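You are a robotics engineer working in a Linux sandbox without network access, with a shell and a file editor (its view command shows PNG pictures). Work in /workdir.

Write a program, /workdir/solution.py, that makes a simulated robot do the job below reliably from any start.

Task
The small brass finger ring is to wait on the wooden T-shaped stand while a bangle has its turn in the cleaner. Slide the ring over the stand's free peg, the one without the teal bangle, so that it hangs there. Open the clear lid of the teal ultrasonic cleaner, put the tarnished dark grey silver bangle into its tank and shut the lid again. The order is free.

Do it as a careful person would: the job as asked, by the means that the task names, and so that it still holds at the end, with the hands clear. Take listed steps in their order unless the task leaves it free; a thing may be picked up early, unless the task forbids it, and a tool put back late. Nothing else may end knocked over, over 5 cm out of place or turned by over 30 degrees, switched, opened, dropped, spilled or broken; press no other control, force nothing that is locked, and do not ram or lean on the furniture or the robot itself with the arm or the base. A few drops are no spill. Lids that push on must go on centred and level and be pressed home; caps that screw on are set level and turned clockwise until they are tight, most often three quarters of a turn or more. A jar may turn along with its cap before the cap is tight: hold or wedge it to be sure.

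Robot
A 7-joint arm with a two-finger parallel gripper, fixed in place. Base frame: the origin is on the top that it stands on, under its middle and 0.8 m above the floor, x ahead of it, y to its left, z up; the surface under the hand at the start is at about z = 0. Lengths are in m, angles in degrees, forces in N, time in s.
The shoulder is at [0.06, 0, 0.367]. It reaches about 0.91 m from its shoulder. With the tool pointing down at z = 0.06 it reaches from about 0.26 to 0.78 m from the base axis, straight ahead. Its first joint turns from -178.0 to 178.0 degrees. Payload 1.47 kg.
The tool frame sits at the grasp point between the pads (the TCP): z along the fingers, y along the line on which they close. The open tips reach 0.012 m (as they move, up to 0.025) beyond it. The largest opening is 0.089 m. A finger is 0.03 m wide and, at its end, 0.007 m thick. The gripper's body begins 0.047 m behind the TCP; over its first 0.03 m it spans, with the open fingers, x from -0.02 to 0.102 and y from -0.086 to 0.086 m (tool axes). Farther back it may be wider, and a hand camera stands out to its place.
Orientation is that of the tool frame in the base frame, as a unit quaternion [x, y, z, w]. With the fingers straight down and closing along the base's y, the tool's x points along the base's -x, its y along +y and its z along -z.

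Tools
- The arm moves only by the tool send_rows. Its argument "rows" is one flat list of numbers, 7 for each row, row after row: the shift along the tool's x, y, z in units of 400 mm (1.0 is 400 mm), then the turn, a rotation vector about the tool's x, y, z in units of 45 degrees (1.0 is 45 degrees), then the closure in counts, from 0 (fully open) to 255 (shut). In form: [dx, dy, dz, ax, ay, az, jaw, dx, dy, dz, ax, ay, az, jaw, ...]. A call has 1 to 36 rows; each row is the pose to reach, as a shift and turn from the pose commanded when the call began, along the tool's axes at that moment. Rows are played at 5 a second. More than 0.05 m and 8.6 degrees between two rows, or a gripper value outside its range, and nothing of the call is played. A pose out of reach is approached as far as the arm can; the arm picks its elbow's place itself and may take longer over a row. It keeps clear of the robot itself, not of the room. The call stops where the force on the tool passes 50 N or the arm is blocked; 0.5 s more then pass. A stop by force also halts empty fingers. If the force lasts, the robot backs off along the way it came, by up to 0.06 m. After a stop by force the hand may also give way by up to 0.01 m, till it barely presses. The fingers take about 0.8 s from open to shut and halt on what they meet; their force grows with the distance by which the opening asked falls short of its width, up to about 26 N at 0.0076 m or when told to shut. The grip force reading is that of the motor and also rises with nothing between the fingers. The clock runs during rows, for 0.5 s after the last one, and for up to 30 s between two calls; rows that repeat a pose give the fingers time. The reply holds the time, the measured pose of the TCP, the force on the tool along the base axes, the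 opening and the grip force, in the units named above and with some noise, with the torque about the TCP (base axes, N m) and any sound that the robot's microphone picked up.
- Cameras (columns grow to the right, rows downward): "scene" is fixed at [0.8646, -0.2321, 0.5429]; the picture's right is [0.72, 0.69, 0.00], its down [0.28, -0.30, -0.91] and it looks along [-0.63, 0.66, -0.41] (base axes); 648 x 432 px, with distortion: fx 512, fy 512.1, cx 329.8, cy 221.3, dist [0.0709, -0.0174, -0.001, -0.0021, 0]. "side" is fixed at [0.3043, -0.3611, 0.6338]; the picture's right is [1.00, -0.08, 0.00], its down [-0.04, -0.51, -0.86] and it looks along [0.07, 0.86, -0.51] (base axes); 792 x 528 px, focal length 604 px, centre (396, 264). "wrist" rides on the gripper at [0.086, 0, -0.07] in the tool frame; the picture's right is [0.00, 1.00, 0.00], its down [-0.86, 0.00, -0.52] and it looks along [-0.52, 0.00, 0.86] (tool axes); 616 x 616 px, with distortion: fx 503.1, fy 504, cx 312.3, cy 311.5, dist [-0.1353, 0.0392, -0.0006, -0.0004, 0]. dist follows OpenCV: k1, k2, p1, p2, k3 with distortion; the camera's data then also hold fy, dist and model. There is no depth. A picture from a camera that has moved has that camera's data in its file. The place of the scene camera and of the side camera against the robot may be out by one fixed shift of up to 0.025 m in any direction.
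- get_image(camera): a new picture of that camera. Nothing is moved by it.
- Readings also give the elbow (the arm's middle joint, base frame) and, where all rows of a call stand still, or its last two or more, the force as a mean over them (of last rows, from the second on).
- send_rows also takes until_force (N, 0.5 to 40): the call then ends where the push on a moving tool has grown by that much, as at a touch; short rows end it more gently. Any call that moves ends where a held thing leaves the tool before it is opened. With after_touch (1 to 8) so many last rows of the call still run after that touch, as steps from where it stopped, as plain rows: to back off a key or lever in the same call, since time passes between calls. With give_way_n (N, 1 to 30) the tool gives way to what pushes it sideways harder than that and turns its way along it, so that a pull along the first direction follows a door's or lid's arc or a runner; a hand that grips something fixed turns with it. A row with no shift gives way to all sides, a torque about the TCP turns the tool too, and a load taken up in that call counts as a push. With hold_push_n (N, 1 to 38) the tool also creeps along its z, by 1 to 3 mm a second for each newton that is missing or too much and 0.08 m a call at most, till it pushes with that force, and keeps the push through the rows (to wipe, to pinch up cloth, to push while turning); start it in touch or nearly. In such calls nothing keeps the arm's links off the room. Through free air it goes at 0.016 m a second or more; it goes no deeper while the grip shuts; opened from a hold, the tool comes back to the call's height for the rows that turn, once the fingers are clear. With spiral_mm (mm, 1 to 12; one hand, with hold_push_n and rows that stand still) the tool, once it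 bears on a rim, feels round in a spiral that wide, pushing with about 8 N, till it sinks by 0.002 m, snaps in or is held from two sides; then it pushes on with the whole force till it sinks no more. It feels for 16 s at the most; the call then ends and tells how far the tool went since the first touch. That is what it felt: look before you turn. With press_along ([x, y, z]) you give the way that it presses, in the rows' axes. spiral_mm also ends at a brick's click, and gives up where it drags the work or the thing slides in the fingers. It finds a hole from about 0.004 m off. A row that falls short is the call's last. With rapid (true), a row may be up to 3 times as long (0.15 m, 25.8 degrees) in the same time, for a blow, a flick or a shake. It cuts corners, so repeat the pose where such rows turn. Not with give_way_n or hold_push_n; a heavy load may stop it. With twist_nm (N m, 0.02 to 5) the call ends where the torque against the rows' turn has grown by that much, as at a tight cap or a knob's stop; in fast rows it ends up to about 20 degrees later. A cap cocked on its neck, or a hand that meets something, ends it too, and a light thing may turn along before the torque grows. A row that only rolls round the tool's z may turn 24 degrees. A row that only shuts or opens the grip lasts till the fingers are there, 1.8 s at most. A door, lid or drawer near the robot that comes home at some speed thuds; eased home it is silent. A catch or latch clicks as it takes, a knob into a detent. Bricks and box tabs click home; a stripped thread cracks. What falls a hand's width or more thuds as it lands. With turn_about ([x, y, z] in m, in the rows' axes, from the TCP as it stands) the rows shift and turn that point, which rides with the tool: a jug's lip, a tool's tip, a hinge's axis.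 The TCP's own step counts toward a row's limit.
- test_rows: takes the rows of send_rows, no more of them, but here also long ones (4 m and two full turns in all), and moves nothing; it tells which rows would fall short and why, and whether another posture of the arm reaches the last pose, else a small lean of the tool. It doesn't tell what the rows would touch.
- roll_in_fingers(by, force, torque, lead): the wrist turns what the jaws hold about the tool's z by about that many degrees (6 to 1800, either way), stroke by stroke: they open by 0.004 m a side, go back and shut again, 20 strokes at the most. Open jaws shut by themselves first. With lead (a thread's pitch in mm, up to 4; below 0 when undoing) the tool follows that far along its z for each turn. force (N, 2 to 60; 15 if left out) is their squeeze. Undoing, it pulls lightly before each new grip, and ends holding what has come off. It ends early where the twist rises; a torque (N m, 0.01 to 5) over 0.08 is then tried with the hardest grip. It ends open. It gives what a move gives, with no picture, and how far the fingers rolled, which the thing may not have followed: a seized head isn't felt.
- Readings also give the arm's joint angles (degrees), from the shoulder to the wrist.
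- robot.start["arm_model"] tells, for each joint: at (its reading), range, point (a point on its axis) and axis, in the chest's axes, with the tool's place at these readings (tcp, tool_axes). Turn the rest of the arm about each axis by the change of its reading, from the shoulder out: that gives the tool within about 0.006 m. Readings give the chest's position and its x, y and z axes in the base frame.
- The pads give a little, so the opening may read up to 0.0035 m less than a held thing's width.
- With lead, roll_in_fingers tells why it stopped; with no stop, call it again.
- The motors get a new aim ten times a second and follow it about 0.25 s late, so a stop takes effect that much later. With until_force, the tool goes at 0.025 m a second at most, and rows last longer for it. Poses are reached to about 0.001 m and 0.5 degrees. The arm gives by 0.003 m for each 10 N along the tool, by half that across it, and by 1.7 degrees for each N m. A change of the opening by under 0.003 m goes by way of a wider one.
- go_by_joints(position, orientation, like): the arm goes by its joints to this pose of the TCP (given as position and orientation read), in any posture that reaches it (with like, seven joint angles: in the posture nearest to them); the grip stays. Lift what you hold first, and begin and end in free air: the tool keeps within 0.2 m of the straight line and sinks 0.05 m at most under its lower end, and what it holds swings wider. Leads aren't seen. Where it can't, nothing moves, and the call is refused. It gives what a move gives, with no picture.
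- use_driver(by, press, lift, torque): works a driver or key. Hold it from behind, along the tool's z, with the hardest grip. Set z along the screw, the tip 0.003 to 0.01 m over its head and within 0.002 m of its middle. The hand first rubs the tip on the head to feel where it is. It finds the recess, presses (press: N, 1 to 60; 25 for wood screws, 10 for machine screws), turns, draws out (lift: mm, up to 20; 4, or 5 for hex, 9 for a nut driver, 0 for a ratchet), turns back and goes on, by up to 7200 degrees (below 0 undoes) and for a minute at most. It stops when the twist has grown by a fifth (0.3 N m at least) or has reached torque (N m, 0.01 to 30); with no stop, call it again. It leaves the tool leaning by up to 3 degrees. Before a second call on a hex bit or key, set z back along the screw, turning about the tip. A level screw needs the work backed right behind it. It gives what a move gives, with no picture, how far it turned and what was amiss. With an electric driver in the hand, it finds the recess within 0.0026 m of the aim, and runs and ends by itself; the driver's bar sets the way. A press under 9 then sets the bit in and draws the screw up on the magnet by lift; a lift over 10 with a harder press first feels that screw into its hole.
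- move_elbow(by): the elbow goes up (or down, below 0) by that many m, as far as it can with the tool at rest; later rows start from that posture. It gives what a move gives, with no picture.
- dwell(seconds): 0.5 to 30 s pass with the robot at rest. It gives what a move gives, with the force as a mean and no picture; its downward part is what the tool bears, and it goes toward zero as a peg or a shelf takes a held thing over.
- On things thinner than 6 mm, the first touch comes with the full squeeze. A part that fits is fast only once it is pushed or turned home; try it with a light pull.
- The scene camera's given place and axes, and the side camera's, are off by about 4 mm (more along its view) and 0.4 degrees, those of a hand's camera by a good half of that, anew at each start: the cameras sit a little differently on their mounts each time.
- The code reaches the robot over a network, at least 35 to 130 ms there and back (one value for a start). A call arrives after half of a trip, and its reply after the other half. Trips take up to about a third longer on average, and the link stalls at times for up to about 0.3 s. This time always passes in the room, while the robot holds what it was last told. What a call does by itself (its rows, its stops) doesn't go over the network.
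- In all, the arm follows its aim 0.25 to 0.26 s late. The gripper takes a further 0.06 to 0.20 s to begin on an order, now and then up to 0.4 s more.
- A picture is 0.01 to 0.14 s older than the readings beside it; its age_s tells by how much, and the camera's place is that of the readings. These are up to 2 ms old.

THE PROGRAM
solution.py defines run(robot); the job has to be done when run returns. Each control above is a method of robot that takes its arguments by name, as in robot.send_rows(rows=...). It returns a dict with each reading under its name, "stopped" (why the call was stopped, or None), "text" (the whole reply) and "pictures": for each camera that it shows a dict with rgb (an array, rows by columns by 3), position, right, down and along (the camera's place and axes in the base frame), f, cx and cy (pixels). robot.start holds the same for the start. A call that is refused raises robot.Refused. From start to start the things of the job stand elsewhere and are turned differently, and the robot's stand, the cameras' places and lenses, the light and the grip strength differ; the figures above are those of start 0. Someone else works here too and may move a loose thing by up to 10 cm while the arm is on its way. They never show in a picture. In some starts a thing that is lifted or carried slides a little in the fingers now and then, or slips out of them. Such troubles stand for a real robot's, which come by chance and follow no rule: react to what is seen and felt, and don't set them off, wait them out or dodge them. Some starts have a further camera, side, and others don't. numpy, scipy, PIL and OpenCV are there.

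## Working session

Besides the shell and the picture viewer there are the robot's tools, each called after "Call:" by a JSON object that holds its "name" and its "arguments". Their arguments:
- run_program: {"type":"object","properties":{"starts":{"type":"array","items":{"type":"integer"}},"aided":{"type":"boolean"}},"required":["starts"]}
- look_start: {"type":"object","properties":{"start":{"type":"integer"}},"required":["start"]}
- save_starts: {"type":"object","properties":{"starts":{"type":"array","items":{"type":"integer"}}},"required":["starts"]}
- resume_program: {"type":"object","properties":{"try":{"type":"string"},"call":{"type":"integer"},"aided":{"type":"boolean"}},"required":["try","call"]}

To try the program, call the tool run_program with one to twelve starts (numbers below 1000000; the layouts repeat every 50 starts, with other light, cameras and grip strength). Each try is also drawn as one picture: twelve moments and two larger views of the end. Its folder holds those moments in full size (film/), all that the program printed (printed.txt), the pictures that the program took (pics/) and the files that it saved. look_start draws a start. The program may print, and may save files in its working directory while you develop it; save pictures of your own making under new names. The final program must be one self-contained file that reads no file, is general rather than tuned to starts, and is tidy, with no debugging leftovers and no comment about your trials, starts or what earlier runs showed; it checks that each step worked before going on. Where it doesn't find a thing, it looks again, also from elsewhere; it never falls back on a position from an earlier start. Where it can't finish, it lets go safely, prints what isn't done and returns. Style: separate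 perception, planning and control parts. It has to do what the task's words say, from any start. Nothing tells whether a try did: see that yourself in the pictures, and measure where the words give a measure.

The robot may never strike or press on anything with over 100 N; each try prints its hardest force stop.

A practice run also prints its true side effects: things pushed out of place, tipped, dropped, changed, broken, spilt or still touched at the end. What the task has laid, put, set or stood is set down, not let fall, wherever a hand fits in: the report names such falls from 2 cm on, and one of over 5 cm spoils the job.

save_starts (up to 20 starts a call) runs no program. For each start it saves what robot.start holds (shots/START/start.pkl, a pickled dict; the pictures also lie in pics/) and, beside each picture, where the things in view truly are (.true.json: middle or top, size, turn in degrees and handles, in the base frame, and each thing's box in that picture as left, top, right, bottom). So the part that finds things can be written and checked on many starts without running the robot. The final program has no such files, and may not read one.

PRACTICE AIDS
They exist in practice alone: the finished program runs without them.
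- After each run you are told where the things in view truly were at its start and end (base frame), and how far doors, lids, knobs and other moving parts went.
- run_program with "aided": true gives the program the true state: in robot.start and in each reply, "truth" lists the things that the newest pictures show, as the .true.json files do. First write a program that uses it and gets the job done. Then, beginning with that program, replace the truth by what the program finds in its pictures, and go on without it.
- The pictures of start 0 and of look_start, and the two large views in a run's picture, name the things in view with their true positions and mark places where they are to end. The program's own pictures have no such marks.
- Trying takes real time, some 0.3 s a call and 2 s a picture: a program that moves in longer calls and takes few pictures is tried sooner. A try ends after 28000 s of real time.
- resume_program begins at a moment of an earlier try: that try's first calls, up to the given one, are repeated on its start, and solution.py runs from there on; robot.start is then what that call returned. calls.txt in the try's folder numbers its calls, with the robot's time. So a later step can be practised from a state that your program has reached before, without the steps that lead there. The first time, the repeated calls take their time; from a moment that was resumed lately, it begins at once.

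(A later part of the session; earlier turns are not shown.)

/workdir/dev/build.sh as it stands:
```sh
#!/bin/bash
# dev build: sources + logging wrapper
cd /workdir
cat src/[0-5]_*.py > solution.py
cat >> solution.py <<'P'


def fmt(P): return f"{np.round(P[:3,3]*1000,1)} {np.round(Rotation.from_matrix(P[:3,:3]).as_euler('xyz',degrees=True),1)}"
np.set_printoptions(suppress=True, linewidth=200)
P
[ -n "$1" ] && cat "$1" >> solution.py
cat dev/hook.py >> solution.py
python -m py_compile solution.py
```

```bash
cd /workdir && cat src/3_planning.py
```

```text
# ------------------------------------------------------------------------------ planning

TRAVEL_HEIGHT = 0.14
CARRY_HEIGHT = 0.035
SQUEEZE = 0.004
DEEP_HOLD = 0.014
OVER_RIM = 0.107
# The way of the ring's middle along a peg, as y and z on the stand.
THREADING = [(-0.046, 0.2215), (-0.0375, 0.218), (-0.0292, 0.213), (-0.014, 0.212), (-0.014, 0.2095)]


class Kinematics:
    """The arm's joint chain. Postures are seven joint angles in degrees."""

    EASY = np.array([0, 20, 0, 110, 0, 50, 0.])
    STIFFNESS = np.array([0, 0.2, 2, 0.2, 0.3, 0.05, 0.05])
    MARGINS = np.array([[30, 20, 30, 45, 30, 100, 30], [30, 20, 30, 10, 30, 20, 30]])

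    def __init__(self, start):
        model = start['arm_model']
        chest = rigid(start['chest position'], np.transpose(start['chest axes']))
        self.known = np.array(model['at'])
        self.low, self.high = np.transpose(model['range'])
        self.points = apply(chest, model['point'])
        self.axes = unit(np.array(model['axis']) @ chest[:3, :3].T)
        self.tool = chest @ rigid(model['tcp'], np.transpose(model['tool_axes']))
        self.shoulder, elbow, wrist = self.points[[0, 3, 5]]
        sideways, self.hand_length = np.split(apply(inverse(self.tool), wrist), [2])
        self.span = sum(map(np.linalg.norm, (elbow - self.shoulder, wrist - elbow, sideways)))

    def chain(self, posture):
        """The joints' points and axes and the tool's pose."""
        moved, points, axes = np.eye(4), [], []
        for point, axis, angle in zip(self.points, self.axes, np.radians(posture - self.known)):
            points.append(apply(moved, point))
            axes.append(moved[:3, :3] @ axis)
            rotation = cv2.Rodrigues(axis * angle)[0]
            moved = moved @ rigid(point - rotation @ point, rotation)
        return np.array(points), np.array(axes), moved @ self.tool

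    def tool_pose(self, posture):
        return self.chain(posture)[2]

    def wrist_angle(self, pose):
        """About where the last joint stands in a pose that points down."""
        return wrap(heading(pose[:3, 3] - self.shoulder) - heading(pose[:, 0]))

    def _crowding(self, posture):
        return posture - np.clip(posture, self.low + self.MARGINS[0], self.high - self.MARGINS[1])

    def strain(self, posture):
        """How awkward a posture is: far from the easy one or near the joints' limits."""
        return (self.STIFFNESS @ (posture - self.EASY) ** 2 + 20 * np.sum(self._crowding(posture) ** 2)) / 1e4

    def refine(self, pose, posture, ease=True):
        """A posture near the given one that reaches the pose, eased as far as it goes if so asked, or None."""
        for _ in range(40):
            points, axes, tool = self.chain(posture)
            error = np.r_[pose[:3, 3] - tool[:3, 3], 0.3 * cv2.Rodrigues(pose[:3, :3] @ tool[:3, :3].T)[0].ravel()]
            jacobian = np.c_[np.cross(axes, tool[:3, 3] - points), 0.3 * axes].T * np.radians(1)
            crowding = self._crowding(posture)
            pull = ease * (self.STIFFNESS * (posture - self.EASY) + 20 * crowding)
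            give = self.STIFFNESS + 20 * (crowding != 0) + 0.5
            weight = 1e9
            step = np.linalg.solve(weight * jacobian.T @ jacobian + np.diag(give), weight * jacobian.T @ error - pull)
            posture = np.clip(posture + step / max(1, abs(step).max() / 20), self.low + 1, self.high - 1)
            if abs(step).max() < 0.5:
                break
        distance, angle = separation(self.tool_pose(posture), pose)
        return posture if distance < 0.003 and angle < 0.6 else None

    def follow(self, poses, posture):
        """The postures that lead on from one through some poses, or None."""
        postures = []
        for pose in poses:
            posture = None if posture is None else self.refine(pose, posture)
            postures.append(posture)
        return None if posture is None else postures

    def solve(self, pose):
        """The least strained posture that reaches the pose, or None."""
        if np.linalg.norm(pose[:3, 3] + pose[:3, 2] * self.hand_length - self.shoulder) > self.span - 0.006:
            return None
        bearing = heading(pose[:3, 3] - self.shoulder)
        found = []
        for forearm in (0, -70, 70):
            seed = self.EASY + [bearing, 0, 0, 0, forearm, 0, 0]
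            roll = inverse(self.tool_pose(seed)) @ pose
            seed[6] = np.clip(heading([roll[0, 0] + roll[1, 1], roll[1, 0] - roll[0, 1]]), -160, 160)
            found.append(self.refine(pose, seed))
        return min((posture for posture in found if posture is not None), key=self.strain, default=None)


class World:
    """What is known of the bench."""

    def __init__(self):
        self.cleaner = self.stand = self.free_peg = None
        self.lid = 0.0
        self.sightings = {RING: [], BANGLE: []}

    def distance(self, points):
        """Signed distance of points from the known obstacles."""
        if self.cleaner is None:
            return np.ones(points.shape[:-1])
        return np.min([cleaner_distance(apply(inverse(self.cleaner), points)),
                       lid_distance(apply(inverse(self.cleaner @ lid_turn(self.lid)), points)),
                       stand_distance(apply(inverse(self.stand), points), self.free_peg)], 0)

    def sight_room(self, target, eye):
        """How far a line of sight stays from the known obstacles."""
        return self.distance(np.linspace(target, eye, 30)[3:]).min()


# hold: the hoop's pose in the tool frame; yaw: the tool's turn about the hoop's axis;
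# square: whether the hoop is held level, across its middle.
Grasp = collections.namedtuple('Grasp', 'hold yaw lean opening width square')


def tool_at(place, grasp):
    """The tool's pose for a grasp on a hoop that lies at a place."""
    return place @ turn('z', grasp.yaw) @ DOWN @ inverse(grasp.hold)


def grasps_on(hoop):
    """All grasps worth trying: across the hoop or on the bangle's wire, upright or leaning."""
    styles = [(0, hoop.width + (0.0085 if hoop is RING else 0.012), hoop.width)]
    if hoop is BANGLE:
        styles += [(side * hoop.radius, 0.018, 2 * hoop.wire) for side in (-1, 1)]
    for offset, opening, width in styles:
        tips = shift(z=fingertip(width))
        holds = [(0, tips @ shift(x)) for x in (0, 0.006, -0.006, 0.011, -0.011)]
        holds += [(side * lean, tips @ shift(-0.015 * side) @ turn('y', -side * lean) @ shift(0.0008 * side))
                  for lean in (8, 15, 22, 30, 40, 50, 58) for side in (1, -1)]
        for (lean, hold), yaw in itertools.product(holds, range(0, 360, 15)):
            yield Grasp(hold @ shift(0, offset, -hoop.wire), yaw, lean, opening, width, offset == 0 and lean == 0)


@functools.cache
def hooks_in(hoop):
    """Tool poses, over a hoop that lies on the xy plane, with a corner of the shut fingers set to draw it along x.

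    The corner fits into the hoop. Each pose comes with a cost, which grows as its leading side overhangs the wire.
    """
    tip = lattice([-0.015, 0.015, -0.007, 0.007, fingertip(0) - 0.008, fingertip(0)], 0.0005)
    hooks = []
    pitches = [side * pitch for pitch in (12, 22, 35, 48, 62) for side in (1, -1)]
    for yaw, roll, pitch in itertools.product(range(0, 360, 30), range(-48, 49, 12), pitches):
        pose = turn('z', yaw) @ turn('x', roll) @ turn('y', pitch) @ DOWN
        points = apply(pose, tip)
        x, y, z = points[points[:, 2] < points[:, 2].min() + 0.0025].T
        offset = np.array([hoop.radius - 0.004 - x.max(), -y.mean(), -z.min()])
        overhang = x.max() - x[z < z.min() + 0.0001].max()
        if np.hypot(x + offset[0], y + offset[1]).max() < hoop.radius and overhang < 0.004:
            hooks.append((abs(pose[2, 2] + 0.8) + 3000 * max(0, overhang - 0.002), shift(*offset) @ pose))
    return hooks


def lowest(pose, gap):
    """The height of the hand's lowest point."""
    return apply(pose, hand_points(gap))[:, 2].min()


def at_height(pose, gap, height):
    """The pose moved up or down until the hand's lowest point is at a height."""
    return shift(z=height - lowest(pose, gap)) @ pose


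def drawn_back(pose, gap, height):
    """The pose drawn back along the tool, by 3 cm at least, until the hand's lowest point is at a height."""
    return pose @ shift(z=min(-0.03, (height - lowest(pose, gap)) / pose[2, 2]))


def lid_turn(angle):
    """The lid's pose in the cleaner's frame at an opening angle."""
    return HINGE @ turn('x', -angle) @ inverse(HINGE)


class LidSwing:
    """Poses in which the fingers cage the lid's tab, in line with the lid."""

    OPENING, CAGE = 0.024, 0.012

    def __init__(self, cleaner, roll, lean):
        self.hinge, self.roll, self.lean = cleaner @ HINGE, roll, lean

    def at(self, angle, back=0.0):
        """The pose at a lid angle, drawn back from the tab by a distance."""
        lean = np.interp(angle, [20, 90], [0, self.lean])
        radius = np.interp(angle, [8, 24], [0.129, 0.118]) + 0.016 * abs(np.sin(np.radians(lean))) + back
        dip = np.interp(angle, [0, 30], [10, 0])
        return (self.hinge @ turn('x', -angle) @ shift(y=-radius) @ turn('x', -dip) @ turn('z', -lean)
                @ turn('x', -90) @ turn('z', self.roll) @ shift(z=-0.025))

    def clear_of(self, angle):
        """A pose in free air before the tab."""
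        pose = self.at(angle, 0.06)
        return at_height(pose, self.OPENING, max(TRAVEL_HEIGHT, lowest(pose, self.OPENING)))

    def arc(self, start, end):
        return [self.at(angle) for angle in np.linspace(start, end, int(abs(end - start) / 2) + 2)]

    def angle_of(self, tool):
        """The angle of a lid whose tab lies between the fingers."""
        _, y, z = apply(inverse(self.hinge) @ tool, [0, 0, 0.025])
        return heading([-y, z])


def at_stand(stand, x, y, z, roll=90):
    """A pose that faces the stand, pitched down so as to suit both a peg's shaft and its raised end."""
    return stand @ shift(x, y, z) @ turn('x', -110) @ turn('z', roll)


def at_cleaner(cleaner, x, y, z):
    """A pose that points down, with the camera away from the open lid."""
    return cleaner @ shift(x, y, z) @ turn('z', -90) @ DOWN


def cheapest_way(toll, start, end):
    """The cells of the cheapest way between two cells of a map of tolls."""
    toll = np.pad(toll[1:-1, 1:-1], 1, constant_values=np.inf)
    steps = [step for step in itertools.product((-1, 0, 1), repeat=2) if any(step)]
    cost = np.full(toll.shape, np.inf)
    cost[end] = 0
    for _ in range(2 * len(toll)):
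        cost = np.min([cost] + [np.roll(cost, step, (0, 1)) + toll * np.hypot(*step) for step in steps], 0)
    way = [start]
    while way[-1] != end:
        onward = [tuple(np.add(way[-1], step)) for step in steps]
        totals = [cost[cell] + toll[way[-1]] * np.hypot(*step) for cell, step in zip(onward, steps)]
        way.append(onward[np.argmin(totals)])
    return way


class Planner:
    """Chooses viewpoints, grasps and routes that the arm reaches and that keep clear."""

    CLUTTER_HEIGHT = 0.1

    def __init__(self, kinematics, world, mount):
        self.kinematics, self.world, self.mount = kinematics, world, mount

    def room(self, points):
        """The least distance of the points from the known obstacles."""
        return self.world.distance(points).min()

    def is_cramped(self, place):
        """Whether a place lies close to the cleaner or the stand."""
        return self.room(place[None, :3, 3]) < 0.06

    def doubt(self, points, space):
        """How many of the points may meet something unknown on the bench."""
        return space.doubts(points[points[:, 2] < self.CLUTTER_HEIGHT]).sum()

    def forearm_room(self, posture):
        joints = self.kinematics.chain(posture)[0]
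        forearm = np.linspace(joints[3], joints[5], 8)[2:]
        return min(self.room(forearm), forearm[:, 2].min() - self.CLUTTER_HEIGHT) - 0.05

    def travel_room(self, posture, gap):
        """The room round hand and forearm, with everything low on the bench counted as taken."""
        hand = apply(self.kinematics.tool_pose(posture), hand_points(gap))
        column = box_distance(hand - self.kinematics.shoulder, [-0.07, 0.07, -0.07, 0.07, -1, 0.07]).min()
        return min(self.room(hand), hand[:, 2].min() - self.CLUTTER_HEIGHT, column, self.forearm_room(posture))

    def route(self, start, end, gap, stride):
        """The postures to go through from one posture to another, at most a stride in degrees apart, or None."""
        def tucked(posture):
            bearing = heading(self.kinematics.tool_pose(posture)[:3, 3] - self.kinematics.shoulder)
            return np.array([bearing, -30, 0, 140, 0, 35, posture[6]])

        def raised(height, *postures):
            higher = [self.kinematics.refine(shift(z=height) @ self.kinematics.tool_pose(posture), posture, ease=False)
                      for posture in postures]
            return [posture for posture in higher if posture is not None]

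        def divided(path, step):
            return [posture for a, b in zip(path, path[1:])
                    for posture in np.linspace(a, b, int(abs(b - a).max() / step) + 2)[1:]]

        def is_clear(path, margin):
            """Only near its ends may a path be as tight as they are."""
            growth = 0.001 * np.arange(len(path)) - 0.003
            needs = np.minimum(first + growth, last + growth[::-1]).clip(max=margin)
            return all(self.travel_room(posture, gap) >= need for posture, need in zip(path, needs))

        first, last = self.travel_room(start, gap), max(0.008, self.travel_room(end, gap))
        ways = ([], raised(0.05, (start + end) / 2), raised(0.12, (start + end) / 2), raised(0.1, start, end),
                [tucked(start)], [tucked(end)], [tucked(start), tucked(end)],
                *[[*raised(height, start), tucked(start), tucked(end), *raised(height, end)] for height in (0.1, 0.2)])
        for margin, vias in itertools.product((0.025, 0.015), ways):
            if is_clear(divided([start, *vias, end], 5), margin):
                return divided([start, *vias, end], stride)
        return None

    def is_straight(self, start, end, posture, gap):
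        """Whether the hand can go from one pose to another in a straight line."""
        poses = [blend(start, end, share) for share in np.linspace(0, 1, 9)[1:]]
        hand = np.vstack([apply(pose, hand_points(gap)) for pose in poses])
        print('    straight', self.room(hand))  # DEV
        return self.room(hand) > 0.006 and self.kinematics.follow(poses, posture) is not None

    def ranked(self, choices, posture, gap):
        """Of (pose, penalty) pairs, the clear and reachable (pose, posture) pairs, best first."""
        rated = []
        for pose, penalty in sorted(choices, key=lambda choice: choice[1]):
            goal = self.kinematics.solve(pose) if len(rated) < 12 else None
            if goal is not None and self.travel_room(goal, gap) > 0.02:
                rated.append((penalty + self.kinematics.strain(goal) + abs(goal - posture).max() / 2000, pose, goal))
        return [entry[1:] for entry in sorted(rated, key=lambda entry: entry[0])]

    def camera_on(self, target, distance, yaw, pitch):
        """The tool's pose from which the camera sees a target, pitched from straight down towards yaw."""
        camera = shift(*target) @ turn('z', yaw) @ turn('y', -pitch) @ DOWN @ turn('z', 90) @ shift(z=-distance)
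        return camera @ inverse(self.mount)

    def survey_poses(self, tool):
        """High views all over the arm's reach, those nearest to the tool first."""
        own = heading(tool[:3, 3] - self.kinematics.shoulder)
        for bearing in sorted(range(-75, 76, 30), key=lambda bearing: abs(bearing - np.clip(own, -30, 30) - 1)):
            target = apply(shift(*self.kinematics.shoulder[:2]) @ turn('z', bearing), [0.5, 0, 0])
            yield self.camera_on(target, 0.53, bearing, 9)

    def viewpoints(self, target, distance, direction, unlike=None):
        """Poses that show a target, with penalties for straying from a direction and for a blocked sight.

        Those that see it from much the same side as the view given as unlike are left out.
        """
        yaws = heading(np.subtract(target, self.kinematics.shoulder)) + np.arange(-135, 136, 45)
        for yaw, pitch, extra in itertools.product(yaws, (-35, -18, 0, 18, 35), (0, 0.08)):
            pose = self.camera_on(target, distance + extra, yaw, pitch)
            camera = pose @ self.mount
            if unlike is None or -camera[:3, 2] @ unit(unlike.pose[:3, 3] - target) < np.cos(np.radians(22)):
                blocked = self.world.sight_room(target, camera[:3, 3]) < 0.008
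                yield pose, np.linalg.norm(camera[:3, 2] + unit(direction)) + 3 * extra + blocked

    def cheapest_reach(self, choices, space):
        """Of (cost, pose, gap, result) choices, the result of the best one that the hand can come down to, or None."""
        chosen, least = None, np.inf
        for cost, pose, gap, result in sorted(choices, key=lambda choice: choice[0]):
            hand = apply(pose, hand_points(gap))
            if cost < least and self.room(hand[::8] + [0, 0, 0.006]) > 0.004:
                coming_down = [hand - back * pose[:3, 2] for back in (0.02, 0.05, 0.09)]
                room = self.room(np.vstack([hand + [0, 0, 0.006], *coming_down]))
                cost += self.doubt(hand, space) / 30 + 30 * max(0, 0.02 - room) if room > 0.004 else np.inf
                postures = cost < least and self.descent(pose, gap)
                if postures and cost + max(map(self.kinematics.strain, postures)) < least:
                    chosen, least = result, cost + max(map(self.kinematics.strain, postures))
        print('    reach', chosen[1:] if isinstance(chosen, Grasp) else chosen and (fmt(chosen[0]), chosen[1].round(3)), 'cost %.2f' % least)  # DEV
        return chosen

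    def grasp(self, hoop, place, goal, space, failed):
        """The grasp that is least likely to disturb anything and needs little turning towards a goal pose, or None."""
        choices = []
        for grasp in grasps_on(hoop):
            pose = tool_at(place, grasp)
            cost = 50 * abs(grasp.hold[0, 3]) if grasp.square else 1.5 + abs(grasp.lean) / 20
            cost += abs(self.kinematics.wrist_angle(pose) - self.kinematics.wrist_angle(goal)) / 400
            failures = sum(grasp.width == other.width and abs(wrap(2 * (grasp.yaw - other.yaw))) < 50
                           for spot, other in failed if separation(spot, place)[0] < 0.005)
            if failures < 2 and pose[2, 2] < -0.5 and lowest(pose, grasp.opening) > -0.003:
                choices.append((cost + failures, pose, grasp.opening, grasp))
        return self.cheapest_reach(choices, space)

    def strokes(self, hoop, place, space):
        """Ways to draw a hoop onto open, bare ground, the best first, each as a spot on its floor and a shift."""
        def rating(slide):
            patch = np.vstack([circle(24) * hoop.width * size for size in (0.3, 0.6, 0.9)]) + place[:3, 3] + slide
            patch = patch[self.world.distance(patch - [0, 0, 0.004]) > 0]
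            doubt = space.doubts(patch).sum() / max(len(patch), 20)
            column = place[:3, 3] + slide + np.outer([0.03, 0.08, 0.14, 0.2], [0, 0, 1])
            crowding = -np.log(self.world.distance(column).clip(0.002)).sum()
            return doubt > 0.4, 10 * doubt + crowding + 30 * np.linalg.norm(column[0] - self.kinematics.shoulder)

        stand, wire = self.world.stand, apply(place, circle(16) * hoop.radius)
        x, y, z = apply(inverse(stand), place[:3, 3])
        if abs(x) < 0.08 and (-0.062 if z > 0.005 else -0.051) < y < 0.04:  # on the stand's foot, or leaning on it
            for side in (0, -0.012, 0.012, -0.025, 0.025):
                yield apply(stand, [x, max(y, -0.026), FOOT]), stand[:3, :3] @ [side, -0.04, 0]
        slides = [slide for slide in np.r_[circle(16) * 0.038, circle(16) * 0.02]
                  if self.room(np.linspace(wire, wire + slide, 4)[1:]) > -0.002 and not rating(slide)[0]]
        for slide in sorted(slides, key=rating)[:10]:
            yield np.r_[place[:2, 3], wire[:, 2].min() - hoop.wire], slide

    def drag(self, hoop, place, space):
        """A pose in which the shut fingers hook the hoop, and the shift that draws it towards the open, or None."""
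        for spot, slide in self.strokes(hoop, place, space):
            floor = shift(*spot) @ turn('z', heading(slide))
            hooks = [(cost, floor @ pose) for cost, pose in hooks_in(hoop)]
            choices = [(cost, pose, 0, (pose, slide)) for cost, pose in hooks if lowest(pose, 0) > -0.003
                       and self.room(apply(pose, hand_points(0)[::4]) + slide + [0, 0, 0.008]) > 0.004]
            chosen = self.cheapest_reach(choices, space)
            if chosen is not None:
                return chosen
        return None

    def descent(self, pose, gap):
        """The postures at the bottom and top of a descent along the tool to a pose, or None."""
        postures = self.kinematics.follow([pose, drawn_back(pose, gap, TRAVEL_HEIGHT)], self.kinematics.solve(pose))
        if postures and self.forearm_room(postures[0]) > 0 and self.travel_room(postures[1], gap) > 0.012:
            return postures
        return None

    def handy_spots(self, hoop, grasp, near, space):
        """Some poses of the tool for laying a held hoop on a bare place nearby that the arm reaches with ease."""
        patch = np.vstack([circle(32) * radius for radius in np.arange(0.005, hoop.width / 2 + 0.035, 0.006)])
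        rated = []
        for step in lattice([-0.3, 0.3, -0.3, 0.3, 0, 0], 0.02):
            spot = shift(*(near[:2, 3] + step[:2]), hoop.wire)
            radius = np.linalg.norm(spot[:2, 3] - self.kinematics.shoulder[:2])
            cost = 20 * space.doubts(apply(spot, patch)).mean() + np.linalg.norm(step)
            cost += 10 * max(0, abs(radius - 0.48) - 0.15) + 30 * max(0, 0.08 - self.room(spot[None, :3, 3]))
            rated.append((cost, spot))
        poses = []
        for _, spot in sorted(rated, key=lambda entry: entry[0])[:80]:
            pose = tool_at(spot, grasp._replace(yaw=heading(near[:, 1]) + 90))
            new = all(separation(pose, other)[0] > 0.05 for other in poses)
            if new and self.room(apply(pose, hand_points(grasp.opening))) > 0.015 and self.descent(pose, grasp.opening):
                poses.append(pose)
        return poses[:5]

    def low_way(self, start, end, load, space):
        """Spots on the table over which a load, given in the tool frame, gets best from one pose to another."""
        outline = np.vstack([apply(pose, load) - pose[:3, 3] * [1, 1, 0]
                             for pose in (start, blend(start, end, 0.5), end)])
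        cell = 0.01
        grid = plane_grid(shift(*(start + end)[:2, 3] / 2), max(0.45, separation(start, end)[0] / 2 + 0.1), cell)
        toll = 1.0 + 100 * (abs(np.linalg.norm((grid - self.kinematics.shoulder)[..., :2], axis=-1) - 0.48) > 0.26)
        for height in (CARRY_HEIGHT, 0.06, 0.085):
            footprint, level = np.zeros((41, 41)), outline[abs(outline[:, 2] - height) < 0.0125, :2]
            columns, rows = np.clip(level / cell + 20.5, 0, 40).astype(int).T
            footprint[rows, columns] = 1
            layer = grid + [0, 0, height]
            taken = 0.1 * space.doubts(layer) + 5.0 * (self.world.distance(layer) < 0.008)
            toll += cv2.filter2D(taken, -1, cv2.dilate(footprint, disc(3)))
        ends = [tuple(np.round((pose[:2, 3] - grid[0, 0, :2]) / cell).astype(int)[::-1]) for pose in (start, end)]
        return np.array([start[:2, 3], *[grid[index][:2] for index in cheapest_way(toll, *ends)[1:-1]], end[:2, 3]])

    def low_path(self, start, posture, end, hoop, grasp, space):
        """Poses that carry a hoop just above the table to beneath an end pose, or None."""
        end = at_height(end, grasp.width, CARRY_HEIGHT)
        load = np.r_[hand_points(grasp.width), apply(grasp.hold, circle(24) * hoop.width / 2)]
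        way = self.low_way(start, end, load, space)
        spin = wrap(heading(end[:, 1]) - heading(start[:, 1]))
        needed = min(0.006, self.room(apply(start, load)) - 0.001)
        for height, detour, turning in itertools.product(
                (CARRY_HEIGHT, 0.06), (0, -360 * np.sign(spin)), ((0.1, 0.9), (0, 0.5), (0.5, 1))):
            shares = np.linspace(0, 1, int(max(len(way) / 3, abs(spin + detour) / 20)) + 2)[1:]
            path = []
            for share, turned in zip(shares, ramp(shares, *turning)):
                pose = turn('z', detour * turned) @ blend(start, end, turned)
                pose[:2, 3] = way[round(share * (len(way) - 1))]
                path.append(at_height(pose, grasp.width, height))
            swept = np.vstack([apply(blend(a, b, share), load)
                               for a, b in zip([start] + path, path) for share in (0.33, 0.67, 1)])
            print('      low', height, detour, turning, len(path), 'room %.3f' % self.room(swept), 'doubt', self.doubt(swept, space))  # DEV
            if self.room(swept) > needed and self.doubt(swept, space) < 150 and self.kinematics.follow(path, posture):
                return path
        return None

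    def lid_swing(self):
        """The way of holding the tab that is easiest on the arm over the lid's whole travel."""
        rated = []
        for roll, lean in itertools.product((0, 180), (0, 15, -15, 25, -25)):
            swing = LidSwing(self.world.cleaner, roll, lean)
            poses = [swing.at(angle) for angle in np.linspace(0, LID_OPEN, 8)]
            poses.append(swing.clear_of(max(LID_OPEN + 1, self.world.lid)))
            postures = self.kinematics.follow(poses, self.kinematics.solve(poses[0]))
            if postures and self.ranked([(poses[-1], 0)], postures[-1], swing.OPENING):
                hand = np.vstack([apply(pose, hand_points(swing.OPENING)) for pose in poses])
                room = stand_distance(apply(inverse(self.world.stand), hand), self.world.free_peg).min()
                strain = np.mean([self.kinematics.strain(posture) for posture in postures])
                if room > 0.01:
                    rated.append((strain + abs(lean) / 1000 + 10 * max(0, 0.04 - room), swing))
        if not rated:
            raise Trouble('the arm cannot follow the lid')
        print('    swings', [(s.roll, s.lean, float(round(c, 3))) for c, s in rated])  # DEV
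        return min(rated, key=lambda entry: entry[0])[1]
```

```bash
cd /workdir && cat src/4_control.py; sed -n 1,250p src/5_task.py
```

```text
# ------------------------------------------------------------------------------- control

class Arm:
    """Moves the tool and the fingers and keeps the latest readings."""

    ROW_UNITS = np.r_[[0.4] * 3, [np.radians(45)] * 3]

    def __init__(self, robot):
        self.robot = robot
        self.opening = WIDE_OPEN
        self._read(robot.start)
        self.aim = self.pose
        self.trail = []

    def _read(self, reply):
        self.pose = rigid(reply['position'], Rotation.from_quat(reply['orientation']).as_matrix())
        self.posture = np.array(reply['joint angles'])
        self.gap, self.squeeze = reply['finger_gap'], reply['grip_force']
        return reply['stopped']

    @property
    def span(self):
        """The gap between the fingers, rounded for planning."""
        return round(self.gap, 3)

    def _path(self, poses, step):
        path = [self.aim]
        for pose in poses:
            last = path[-1]
            distance, angle = separation(last, pose)
            count = int(max(distance / step, angle / 7.5)) + 1
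            path += [blend(last, pose, k / count) for k in range(1, count + 1)]
        return path[1:]

    def _play(self, path, **options):
        closure = 255 * (1 - self.opening / WIDE_OPEN)
        for first in range(0, len(path), 36):
            part = path[first:first + 36]
            rows = [np.r_[untwist(inverse(self.aim) @ pose) / self.ROW_UNITS, closure] for pose in part]
            stopped = self._read(self.robot.send_rows(rows=np.ravel(rows).tolist(), **options))
            self.aim = self.pose if stopped else part[-1]
            if stopped:
                return stopped
        return None

    def move(self, *poses, step=0.02, **options):
        """Goes through poses in straight lines, by a step in each row."""
        path = self._path(poses, step)
        stopped = self._play(path + path[-1:] * 2, **options)
        distance, angle = separation(self.pose, poses[-1])
        if stopped or distance > 0.01 or angle > 4:
            self.aim = self.pose
            raise Trouble(stopped or 'the arm fell short of its aim')

    def trim(self, pose, tolerance=0.001):
        """Corrects for the arm's sag until the tool stands at a pose."""
        for _ in range(4):
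            print('      trim', (1000 * (self.pose - pose)[:3, 3]).round(1), round(separation(self.pose, pose)[1], 2))  # DEV
            if separation(self.pose, pose)[0] < tolerance:
                break
            self.aim = self.pose
            self.move(pose, step=0.002)

    def feel(self, *poses, force, step=0.004):
        """Goes slowly through poses until the tool touches something; tells whether it did."""
        return bool(self._play(self._path(poses, step), until_force=force))

    def mark(self):
        """Notes the present pose as part of the way back out of a tight place."""
        self.trail.append(self.aim)

    def back_out(self):
        """Goes back through the marked poses."""
        while self.trail:
            self.move(self.trail[-1], step=np.clip(separation(self.aim, self.trail[-1])[0] / 5, 0.003, 0.02))
            self.trail.pop()

    def grip(self, opening):
        self.opening = opening
        self._play([self.aim] * 3)

    def swing(self, pose, posture):
        """Goes to a pose by the joints."""
        stopped = self._read(self.robot.go_by_joints(
            position=pose[:3, 3].tolist(), orientation=Rotation.from_matrix(pose[:3, :3]).as_quat().tolist(),
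            like=posture.tolist()))
        self.aim = self.pose if stopped else pose
        if stopped:
            raise Trouble(stopped)

    def picture(self):
        """A picture of the hand camera, taken with the arm at rest."""
        self._read(self.robot.dwell(seconds=0.5))
        return self.robot.get_image(camera='wrist')['pictures']['wrist']


# ---------------------------------------------------------------------------------- task

Step = collections.namedtuple('Step', 'hoop action check name')


class Job:
    """The steps of the job. A step raises Trouble where it cannot go on."""

    def __init__(self, robot):
        self.robot, self.arm, self.world = robot, Arm(robot), World()
        self.kinematics = Kinematics(robot.start)
        self.mount = inverse(self.arm.pose) @ camera_pose(robot.start['pictures']['wrist'])
        self.planner = Planner(self.kinematics, self.world, self.mount)
        self.held = None
        self.failed_grasps = []
        self.overviews, self.views = [], collections.deque(maxlen=20)

    # Getting about and looking

    def look(self):
        picture = self.arm.picture()
        self.views.append(View(picture, self.arm.pose, self.mount, self.arm.gap))
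        return self.views[-1]

    def get_clear(self, opening=WIDE_OPEN):
        """Leaves any tight place, rises above everything low on the bench and narrows the fingers to an opening."""
        arm = self.arm
        arm.back_out()
        if lowest(arm.aim, arm.span) < TRAVEL_HEIGHT - 0.02:
            rise = drawn_back if arm.aim[2, 2] < -0.45 else at_height
            arm.move(rise(arm.aim, arm.span, TRAVEL_HEIGHT), step=0.03)
        if opening < arm.opening:
            arm.grip(opening)

    def travel(self, options):
        """Goes to the first of the (pose, posture) options that has a clear route which the robot accepts."""
        for stride, (pose, posture) in itertools.product((60, 100, 35), options):
            route = self.planner.route(self.arm.posture, posture, self.arm.span, stride)
            if route is None:
                continue
            print('    travel', fmt(pose), posture.round(), 'legs', len(route))  # DEV
            try:
                for via in route[:-1]:
                    self.arm.swing(self.kinematics.tool_pose(via), via)
                return self.arm.swing(pose, posture)
            except self.robot.Refused:
                continue
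        raise Trouble('there is no clear way to where the hand has to go')

    def go_to(self, *choices):
        """Goes to the best of some (pose, penalty) choices."""
        self.get_clear()
        self.travel(self.planner.ranked(choices, self.arm.posture, self.arm.span))

    def go_above(self, pose, gap):
        """Goes, with the fingers ending at a gap, to where the hand can come down along the tool to a pose."""
        self.get_clear(gap)
        postures = self.planner.descent(pose, gap) or []
        self.travel([(drawn_back(pose, gap, TRAVEL_HEIGHT), posture) for posture in postures[1:]])
        self.arm.grip(gap)

    def look_from(self, *choices):
        """The view from the best of some (pose, penalty) choices, with the fingers opened out of the camera's way."""
        self.get_clear()
        self.travel(self.planner.ranked(choices, self.arm.posture, WIDE_OPEN))
        if self.held is None and self.arm.opening < WIDE_OPEN:
            self.arm.grip(WIDE_OPEN)
        return self.look()

    def look_at(self, target, distance, direction=(0, 0, 1), unlike=None):
        return self.look_from(*self.planner.viewpoints(target, distance, direction, unlike))

    def survey(self):
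        """Yields one high view of the bench after another."""
        return filter(None, (self.guarded(self.look_from, (pose, 0))
                             for pose in self.planner.survey_poses(self.arm.pose)))

    def calibrate(self):
        """Finds how the camera sits on the hand."""
        for _ in self.survey():
            mount, support = calibrate_mount(self.views.pop(), self.mount)
            print('mount', fmt(inverse(self.mount) @ mount), support)  # DEV
            if support > 0.55:
                self.mount = self.planner.mount = mount
                return
        raise Trouble('the fingers do not show in the hand camera')

    def find_fixtures(self):
        """Looks over the bench until cleaner and stand are found, noting hoops on the way."""
        views = []
        for view in self.survey():
            views.append(view)
            for hoop, sightings in self.world.sightings.items():
                sightings.extend(hoops_on_table(view, hoop, view.pose[:2, 3], 0.45))
            if len(views) > 1:
                cleaner = find_fixture(views, CLEANER_PATTERN, refit_cleaner)
                stand = find_fixture(views, STAND_PATTERN, refit_stand)
                if cleaner is not None and stand is not None:
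                    self.world.cleaner, self.world.stand, self.overviews = cleaner, stand, views
                    return
        raise Trouble('the cleaner or the stand is not in sight')

    def look_at_cleaner(self, slant=0.3):
        """A near view of the cleaner, by which its pose is brought up to date."""
        for _ in range(2):
            cleaner = self.world.cleaner
            view = self.look_at(apply(cleaner, [0, -0.1 * slant, 0.1]), 0.24, cleaner[:3, :3] @ [0, -slant, 1])
            fit = refit_cleaner([view], cleaner)
            print('  cleaner', fmt(fit.pose), 'support %.2f' % fit.support, fit.count)  # DEV
            if fit.support > 0.55:
                self.world.cleaner = fit.pose
                return view
            self.find_fixtures()
        raise Trouble('the cleaner does not show clearly')

    def look_at_stand(self):
        """A view of both pegs from the front, by which the stand's pose is brought up to date."""
        for _ in range(2):
            view = self.look_from(*[(at_stand(self.world.stand @ turn('z', yaw), 0, -0.13, 0.26, roll=-90), abs(yaw))
                                    for yaw in (0, -15, 15, -30, 30)])
            fit = refit_stand([view], self.world.stand)
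            print('  stand', fmt(fit.pose), 'support %.2f' % fit.support, fit.count)  # DEV
            if fit.support > 0.55:
                self.world.stand, self.world.free_peg = fit.pose, free_peg(view, fit.pose)
                return view
            self.find_fixtures()
        raise Trouble('the stand does not show clearly')

    # Taking and setting down

    def leads(self, hoop):
        """Where to look for a hoop: where it was seen, where high views show it, and round about."""
        sightings = self.world.sightings[hoop][:3]
        yield from sightings
        for view in self.survey():
            yield from hoops_on_table(view, hoop, view.pose[:2, 3], 0.45)
        for last in sightings[:1]:
            yield from (shift(*0.15 * spoke) @ last for spoke in circle(6))

    def inspect(self, hoop, lead):
        """Two near views of a spot from different sides, and the hoop's place if they show it."""
        above = self.look_at(lead[:3, 3], 0.3)
        spot = next(iter(hoops_lying(above, hoop, lead[:3, 3], self.world)), lead)[:3, 3]
        aside = self.look_at(spot, 0.3, self.world.cleaner[:3, :3] @ [0, -0.5, 1], unlike=above)
        return [above, aside], place_of([above, aside], hoop, spot, self.world)

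    def locate(self, hoop):
        """The hoop's place, confirmed from close by, and the free space round it."""
        for lead in self.leads(hoop):
            views, place = self.guarded(self.inspect, hoop, lead) or (None, None)
            if place is not None:
                self.world.sightings[hoop] = [place]
                return place, FreeSpace(views, hoop, place)
        raise Trouble(f'the {hoop.name} is not in sight')

    def grasp(self, hoop, place, grasp):
        """Comes down on the hoop, looking again on the way, closes on it and lifts it a little."""
        arm = self.arm
        self.go_above(tool_at(place, grasp), grasp.opening)
        arm.mark()
        for back in (0.05, 0.01):
            if arm.feel(tool_at(place, grasp) @ shift(z=-back), force=5):
                raise Trouble(f'the hand met something above the {hoop.name}')
            place = place_again(self.look(), hoop, place, self.world)
        pose = tool_at(place, grasp)
        arm.trim(pose @ shift(z=-0.01))
        growth = fingertip(grasp.width) - fingertip(grasp.opening)
        arm.feel(pose @ shift(z=growth + 0.004), force=3, step=0.002)
        print('    touch', (1000 * (inverse(pose) @ arm.pose)[:3, 3]).round(1), 'growth %.4f' % growth)  # DEV
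        if (arm.pose - pose @ shift(z=growth))[2, 3] > 0.0026:
            raise Trouble(f'the fingertips landed on something beside the {hoop.name}')
        if growth > 0.0015:
            arm.move(arm.pose @ shift(z=0.0012 - growth))
        arm.grip(max(grasp.width - SQUEEZE, 0))
        print('    gripped', arm.gap, arm.squeeze, (1000 * (inverse(pose) @ arm.pose)[:3, 3]).round(1))  # DEV
        if not self.holds(grasp, slack=0.0017):
            arm.grip(grasp.opening)
            raise Trouble(f'the fingers missed the {hoop.name}')
        self.held = hoop, grasp._replace(hold=shift(z=-(inverse(pose) @ arm.pose)[2, 3]) @ grasp.hold)
        arm.move(drawn_back(pose, grasp.width, CARRY_HEIGHT), step=0.01)
        arm.trail.clear()
        self.check_hold()

    def holds(self, grasp, slack=0.003):
        return abs(self.arm.gap - grasp.width) < slack and self.arm.squeeze > 3

    def check_hold(self):
        """Notes a hoop that has left the fingers as lying under them."""
        if self.held is not None and not self.holds(self.held[1]):
            hoop, self.held = self.held[0], None
            self.world.sightings[hoop] = [shift(*apply(self.arm.pose, [0, 0, 0.04])[:2])]
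            raise Trouble(f'the {hoop.name} slipped out of the fingers')

    def carry_beneath(self, pose):
        """Takes a hoop that is held low to beneath a pose, if a way over bare table is known; tells whether it is."""
        arm, (hoop, grasp) = self.arm, self.held
        low = lowest(arm.aim, grasp.width) < TRAVEL_HEIGHT - 0.03
        space = FreeSpace([*self.overviews, *self.views], hoop, self.world.sightings[hoop][0])
        path = low and self.planner.low_path(arm.aim, arm.posture, pose, hoop, grasp, space)
        if path:
            arm.move(*path, step=0.04)
        return bool(path)

    def lower_and_release(self):
        """Goes straight down until the held hoop or the fingertips rest on something, and opens the fingers."""
        arm, (hoop, grasp) = self.arm, self.held
        arm.back_out()
        arm.mark()
        arm.feel(at_height(arm.aim, grasp.width, -0.008), force=3)
        arm.grip(grasp.opening)
        self.held = None
        self.world.sightings[hoop] = [shift(*(arm.pose @ grasp.hold)[:3, 3])]

    def lay_down(self):
        """Sets the held hoop down on a bare place that is easy to reach.

        A leaning hold is too unsure for a high way round: with no low way, the hoop is set down on the spot.
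        """
        arm, (hoop, grasp) = self.arm, self.held
        arm.back_out()
        spots = self.planner.handy_spots(hoop, grasp, arm.aim, FreeSpace([*self.overviews, *self.views]))
        if not any(map(self.carry_beneath, spots)) and grasp.lean == 0:
            self.go_to(*[(at_height(pose, grasp.width, TRAVEL_HEIGHT), rank) for rank, pose in enumerate(spots)])
            arm.move(at_height(arm.aim, grasp.width, CARRY_HEIGHT))
        self.lower_and_release()

    def drag_out(self, hoop, place, pose, slide):
        """Sets a fingertip into a hoop that is hard to grasp, and draws it towards the open."""
        arm = self.arm
        self.go_above(pose, 0)
        arm.mark()
        if arm.feel(pose @ shift(z=-0.012), force=4):
            raise Trouble(f'the hand met something above the {hoop.name}')
        arm.trim(pose @ shift(z=-0.012))
        arm.feel(shift(z=0.003) @ pose, shift(z=-0.004) @ pose, force=2, step=0.002)
        print('    drag touch', (1000 * (arm.pose - pose)[:3, 3]).round(1))  # DEV
        arm.trail.append(shift(z=0.006) @ arm.pose @ shift(z=-0.012))
        arm.feel(shift(*slide) @ arm.pose, force=8)
        arm.move(shift(z=0.01) @ arm.pose, step=0.004)
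        self.world.sightings[hoop] = [shift(*slide) @ place]

    def pick(self, hoop, goal):
        """Ends with the hoop held level across its middle, and gives where it lay. An awkward one is first moved."""
        for attempt in range(9):
            place, space = self.locate(hoop)
            grasp = self.planner.grasp(hoop, place, goal, space, self.failed_grasps)
            unsure = grasp is None or (hoop is RING and grasp.lean and attempt < 6 and self.planner.is_cramped(place))
            drag = unsure and self.planner.drag(hoop, place, space)
```

```bash
cd /workdir && sed -n 251,500p src/5_task.py
```

```text
            if drag:
                self.drag_out(hoop, place, *drag)
                continue
            if grasp is None:
                raise Trouble(f'the {hoop.name} lies where the hand cannot get at it')
            try:
                self.grasp(hoop, place, grasp)
            finally:
                if self.held is None:
                    self.failed_grasps.append((place, grasp))
            if grasp.square:
                return place
            self.lay_down()
        raise Trouble(f'the {hoop.name} cannot be taken level')

    def fetch(self, hoop, goal):
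        """Takes the hoop to beneath a place or, where it cannot be carried low, to above it."""
        for first in (True, False):
            place = self.pick(hoop, goal)
            pose = goal @ inverse(self.held[1].hold)
            if self.carry_beneath(pose):
                return
            if not (first and self.planner.is_cramped(place)):
                break
            self.lay_down()  # in the open, the hand can take it the way round that suits the goal
        self.go_to((at_height(pose, self.held[1].width, TRAVEL_HEIGHT), 0))

    # The lid

    def swing_lid(self, end):
        """Cages the lid's tab between the fingers and leads it to an angle."""
        arm, world = self.arm, self.world
        swing, start = self.planner.lid_swing(), world.lid
        self.get_clear(swing.OPENING)
        self.go_to((swing.clear_of(start), 0))
        arm.grip(swing.OPENING)
        arm.mark()
        arm.move(swing.at(start, 0.04))
        arm.trim(swing.at(start, 0.04))
        arm.mark()
        if arm.feel(swing.at(start), force=6):
            raise Trouble('the fingers met something beside the tab')
        arm.trim(swing.at(start))
        arm.grip(swing.CAGE)
        try:
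            arm.move(*swing.arc(start, end))
            if end > start:
                arm.grip(0)
                if arm.gap < 0.002:
                    raise Trouble('the tab has not come along')
        finally:
            world.lid = swing.angle_of(arm.pose)
            print('    lid at %.1f' % world.lid, arm.posture, (1000 * (arm.pose - arm.aim)[:3, 3]).round(1))  # DEV
            arm.trail = [swing.clear_of(world.lid), swing.at(world.lid, 0.04)]
            arm.grip(swing.OPENING)

    def open_lid(self):
        self.look_at_cleaner()
        self.swing_lid(LID_OPEN)

    def shut_lid(self):
        self.swing_lid(0)

    def lid_is_shut(self):
        shut = lid_is_shut(self.look_at_cleaner(), self.world.cleaner)
        if shut:
            self.world.lid = 0.0
        return shut

    def lid_is_open(self):
        return not self.lid_is_shut() and self.world.lid > LID_OPEN - 6

    # The bangle

    def load_bangle(self):
        """Takes the bangle over the front rim and sets it on the tank's floor."""
        arm, cleaner = self.arm, self.world.cleaner
        floor, before = TANK_FLOOR + BANGLE.wire, at_cleaner(cleaner, 0, -0.145, OVER_RIM)
        self.fetch(BANGLE, before)
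        *way, on_floor = [at_cleaner(cleaner, 0, y, z) @ inverse(self.held[1].hold)
                          for y, z in ((-0.12, OVER_RIM), (0, OVER_RIM), (0, floor + 0.015), (0, floor))]
        arm.move(*way, step=0.03)
        arm.feel(shift(z=-0.008) @ on_floor, force=4)
        print('    tank touch %.4f' % (arm.pose - on_floor)[2, 3])  # DEV
        self.check_hold()
        if (arm.pose - on_floor)[2, 3] > 0.012:
            raise Trouble('the bangle did not reach the floor of the tank')
        arm.grip(0.076)
        self.held = None

    def tip_bangle_over(self, top):
        """Pushes the top of a bangle that leans out of the tank inwards, so that it lies down."""
        height = RIM + 0.0015 + fingertip(0)
        start, end = [at_cleaner(self.world.cleaner, top[0], top[1] + step, height) for step in (-0.025, 0.025)]
        self.go_above(start, 0)
        self.arm.feel(start, end, force=5)

    def bangle_is_loaded(self):
        """Whether the bangle shows in the tank and out of the lid's way, if need be after tipping it over."""
        for _ in range(3):
            top = bangle_in_tank(self.look_at_cleaner(slant=0), self.world.cleaner)
            if top is None or top[2] < RIM + 0.001:
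                return top is not None
            self.tip_bangle_over(top)
        return False

    # The ring

    def take_ring_deeply(self):
        """Takes the ring and rests it on the tank's rim, for a deeper hold than the table allows."""
        arm, cleaner = self.arm, self.world.cleaner
        side = np.sign(apply(inverse(cleaner), self.world.stand[:3, 3])[0])
        x, y, z = RIM_SPOT + [0, 0, RING.wire]
        before, *way, rest = [at_cleaner(cleaner, side * (x + out), y - ahead, height) for out, ahead, height in
                              ((0.075, 0.028, OVER_RIM), (0.04, 0.005, OVER_RIM), (0, 0, OVER_RIM - 0.004), (0, 0, z))]
        self.fetch(RING, before)
        grasp = self.held[1]
        *way, resting = [pose @ inverse(grasp.hold) for pose in (*way, rest)]
        self.guarded(arm.move, *way, shift(z=0.0015) @ resting, step=0.025)
        if self.holds(grasp):
            self.guarded(arm.trim, shift(z=0.0015) @ resting, 0.0012)
        if separation(arm.pose, resting)[0] > 0.008:
            raise Trouble('the ring has not got to the rim')
        arm.feel(shift(z=-0.004 * self.holds(grasp)) @ resting, force=2, step=0.003)
        print('    rim touch', (1000 * (arm.pose - resting)[:3, 3]).round(1), arm.gap, arm.squeeze)  # DEV
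        arm.grip(RING.width + 0.004)
        arm.feel(*[rest @ shift(z=depth - fingertip(RING.width)) for depth in (0, DEEP_HOLD)], force=4)
        arm.grip(RING.width - SQUEEZE)
        self.held = RING, grasp._replace(hold=shift(*apply(inverse(arm.pose), rest[:3, 3])))
        arm.move(at_height(arm.aim, RING.width, OVER_RIM), step=0.01)
        self.check_hold()

    def thread_ring(self, front):
        """Leads the held ring along the free peg; tells whether it then shows round the peg."""
        arm, world, peg = self.arm, self.world, self.world.free_peg
        near = self.look()
        fit, hold = refit_stand([front, near], world.stand), self.ring_in_hand(near)
        print('  stand', fmt(fit.pose), 'tip', (apply(fit.pose, PEG[2] + [peg, 0, 0]) * 1000).round(1), 'support %.2f' % fit.support, fit.count)  # DEV
        if fit.support < 0.55:
            raise Trouble('the stand is no longer where it was seen')
        world.stand = fit.pose
        for y, z in THREADING:
            pose = at_stand(world.stand, peg, y, z) @ shift(*-hold)
            arm.mark()
            arm.move(pose, step=max(0.003, separation(arm.aim, pose)[0] / 4))
            arm.trim(pose, 0.0015)
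        view = self.look()
        fit = refit_stand([view], world.stand)
        x, y, z = apply(inverse(fit.pose) @ view.tool, self.ring_in_hand(view)) - [peg, 0, PEG[0, 2]]
        print('  ring on peg', (np.array([x, y, z]) * 1000).round(1), 'support %.2f' % fit.support, fit.count)  # DEV
        return fit.support > 0.4 and np.hypot(x, z) < RING.radius - RING.wire and y > PEG[1, 1]

    def ring_in_hand(self, view):
        """The middle of the held ring in the tool frame."""
        self.check_hold()
        hold = held_pose(view, RING, self.held[1].hold)
        if hold is None:
            raise Trouble('the ring does not show between the fingers')
        return hold[:3, 3]

    def hang_ring(self):
        """Takes the ring to the free peg and lets go of it once it shows round the peg."""
        arm, world = self.arm, self.world
        front = self.look_at_stand()
        self.take_ring_deeply()
        before = at_stand(world.stand, world.free_peg, -0.085, 0.228) @ inverse(self.held[1].hold)
        if self.planner.is_straight(arm.aim, before, arm.posture, arm.span):
            arm.move(before)
        else:
            self.go_to((before, 0))
        for _ in range(3):
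            if self.guarded(self.thread_ring, front):
                arm.grip(RING.width + 0.008)
                self.held = None
                return
            arm.back_out()
            self.check_hold()
            if self.held is None:
                break
        raise Trouble('the ring has not gone over the peg')

    def ring_hangs(self):
        return ring_on_peg(self.look_at_stand(), self.world.stand, self.world.free_peg)

    # The whole job

    def guarded(self, action, *arguments, **options):
        """Gives an action's result, or False after reporting its trouble."""
        try:
            return action(*arguments, **options)
        except (Trouble, self.robot.Refused, np.linalg.LinAlgError, cv2.error) as trouble:
            print(f'{action.__name__}: {trouble}')
            return False

    def empty_hand(self):
        """Sets down whatever is still in the fingers; tells whether they are empty."""
        for way in (self.lay_down, self.lay_down, self.lower_and_release):
            self.guarded(self.check_hold)
            if self.held is not None:
                self.guarded(way)
        return self.held is None

    def achieve(self, action, check, tries):
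        """Repeats an action, each time from an empty hand, until its check confirms the result."""
        print('==', action.__name__)  # DEV
        for _ in range(tries):
            if self.empty_hand():
                self.guarded(action)
            if self.empty_hand() and self.guarded(check):
                return True
        return False

    def get_bearings(self):
        self.calibrate()
        self.find_fixtures()

    def knows_bench(self):
        return self.world.cleaner is not None

    def place_hoops(self, steps):
        """Opens the lid, does the steps for the hoops and shuts the lid; gives the steps that failed."""
        if self.achieve(self.open_lid, self.lid_is_open, 3):
            steps = [step for step in steps if not self.achieve(step.action, step.check, 8)]
        if self.world.lid != 0:
            self.achieve(self.shut_lid, self.lid_is_shut, 3)
        return steps

    def perform(self):
        """Does the job and gives the names of what is left undone."""
        steps = [Step(RING, self.hang_ring, self.ring_hangs, 'hanging the ring on the stand'),
                 Step(BANGLE, self.load_bangle, self.bangle_is_loaded, 'putting the bangle into the tank')]
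        if self.achieve(self.get_bearings, self.knows_bench, 2):
            steps = self.place_hoops(steps)
            for step in steps:  # with the lid shut, the hand gets at more places: move the hoop into the open
                self.guarded(self.pick, step.hoop, self.arm.aim)
                self.empty_hand()
            if steps:
                steps = self.place_hoops(steps)
        self.guarded(self.get_clear)
        return [step.name for step in steps] + (['shutting the lid'] if self.world.lid != 0 else [])


def run(robot):
    undone = Job(robot).perform()
    print('Not done: ' + ', '.join(undone) if undone else 'The job is done.')
```

```bash
cd /workdir && dev/build.sh && wc -l solution.py && cp -r src src_v9
```

```text
1801 solution.py
```

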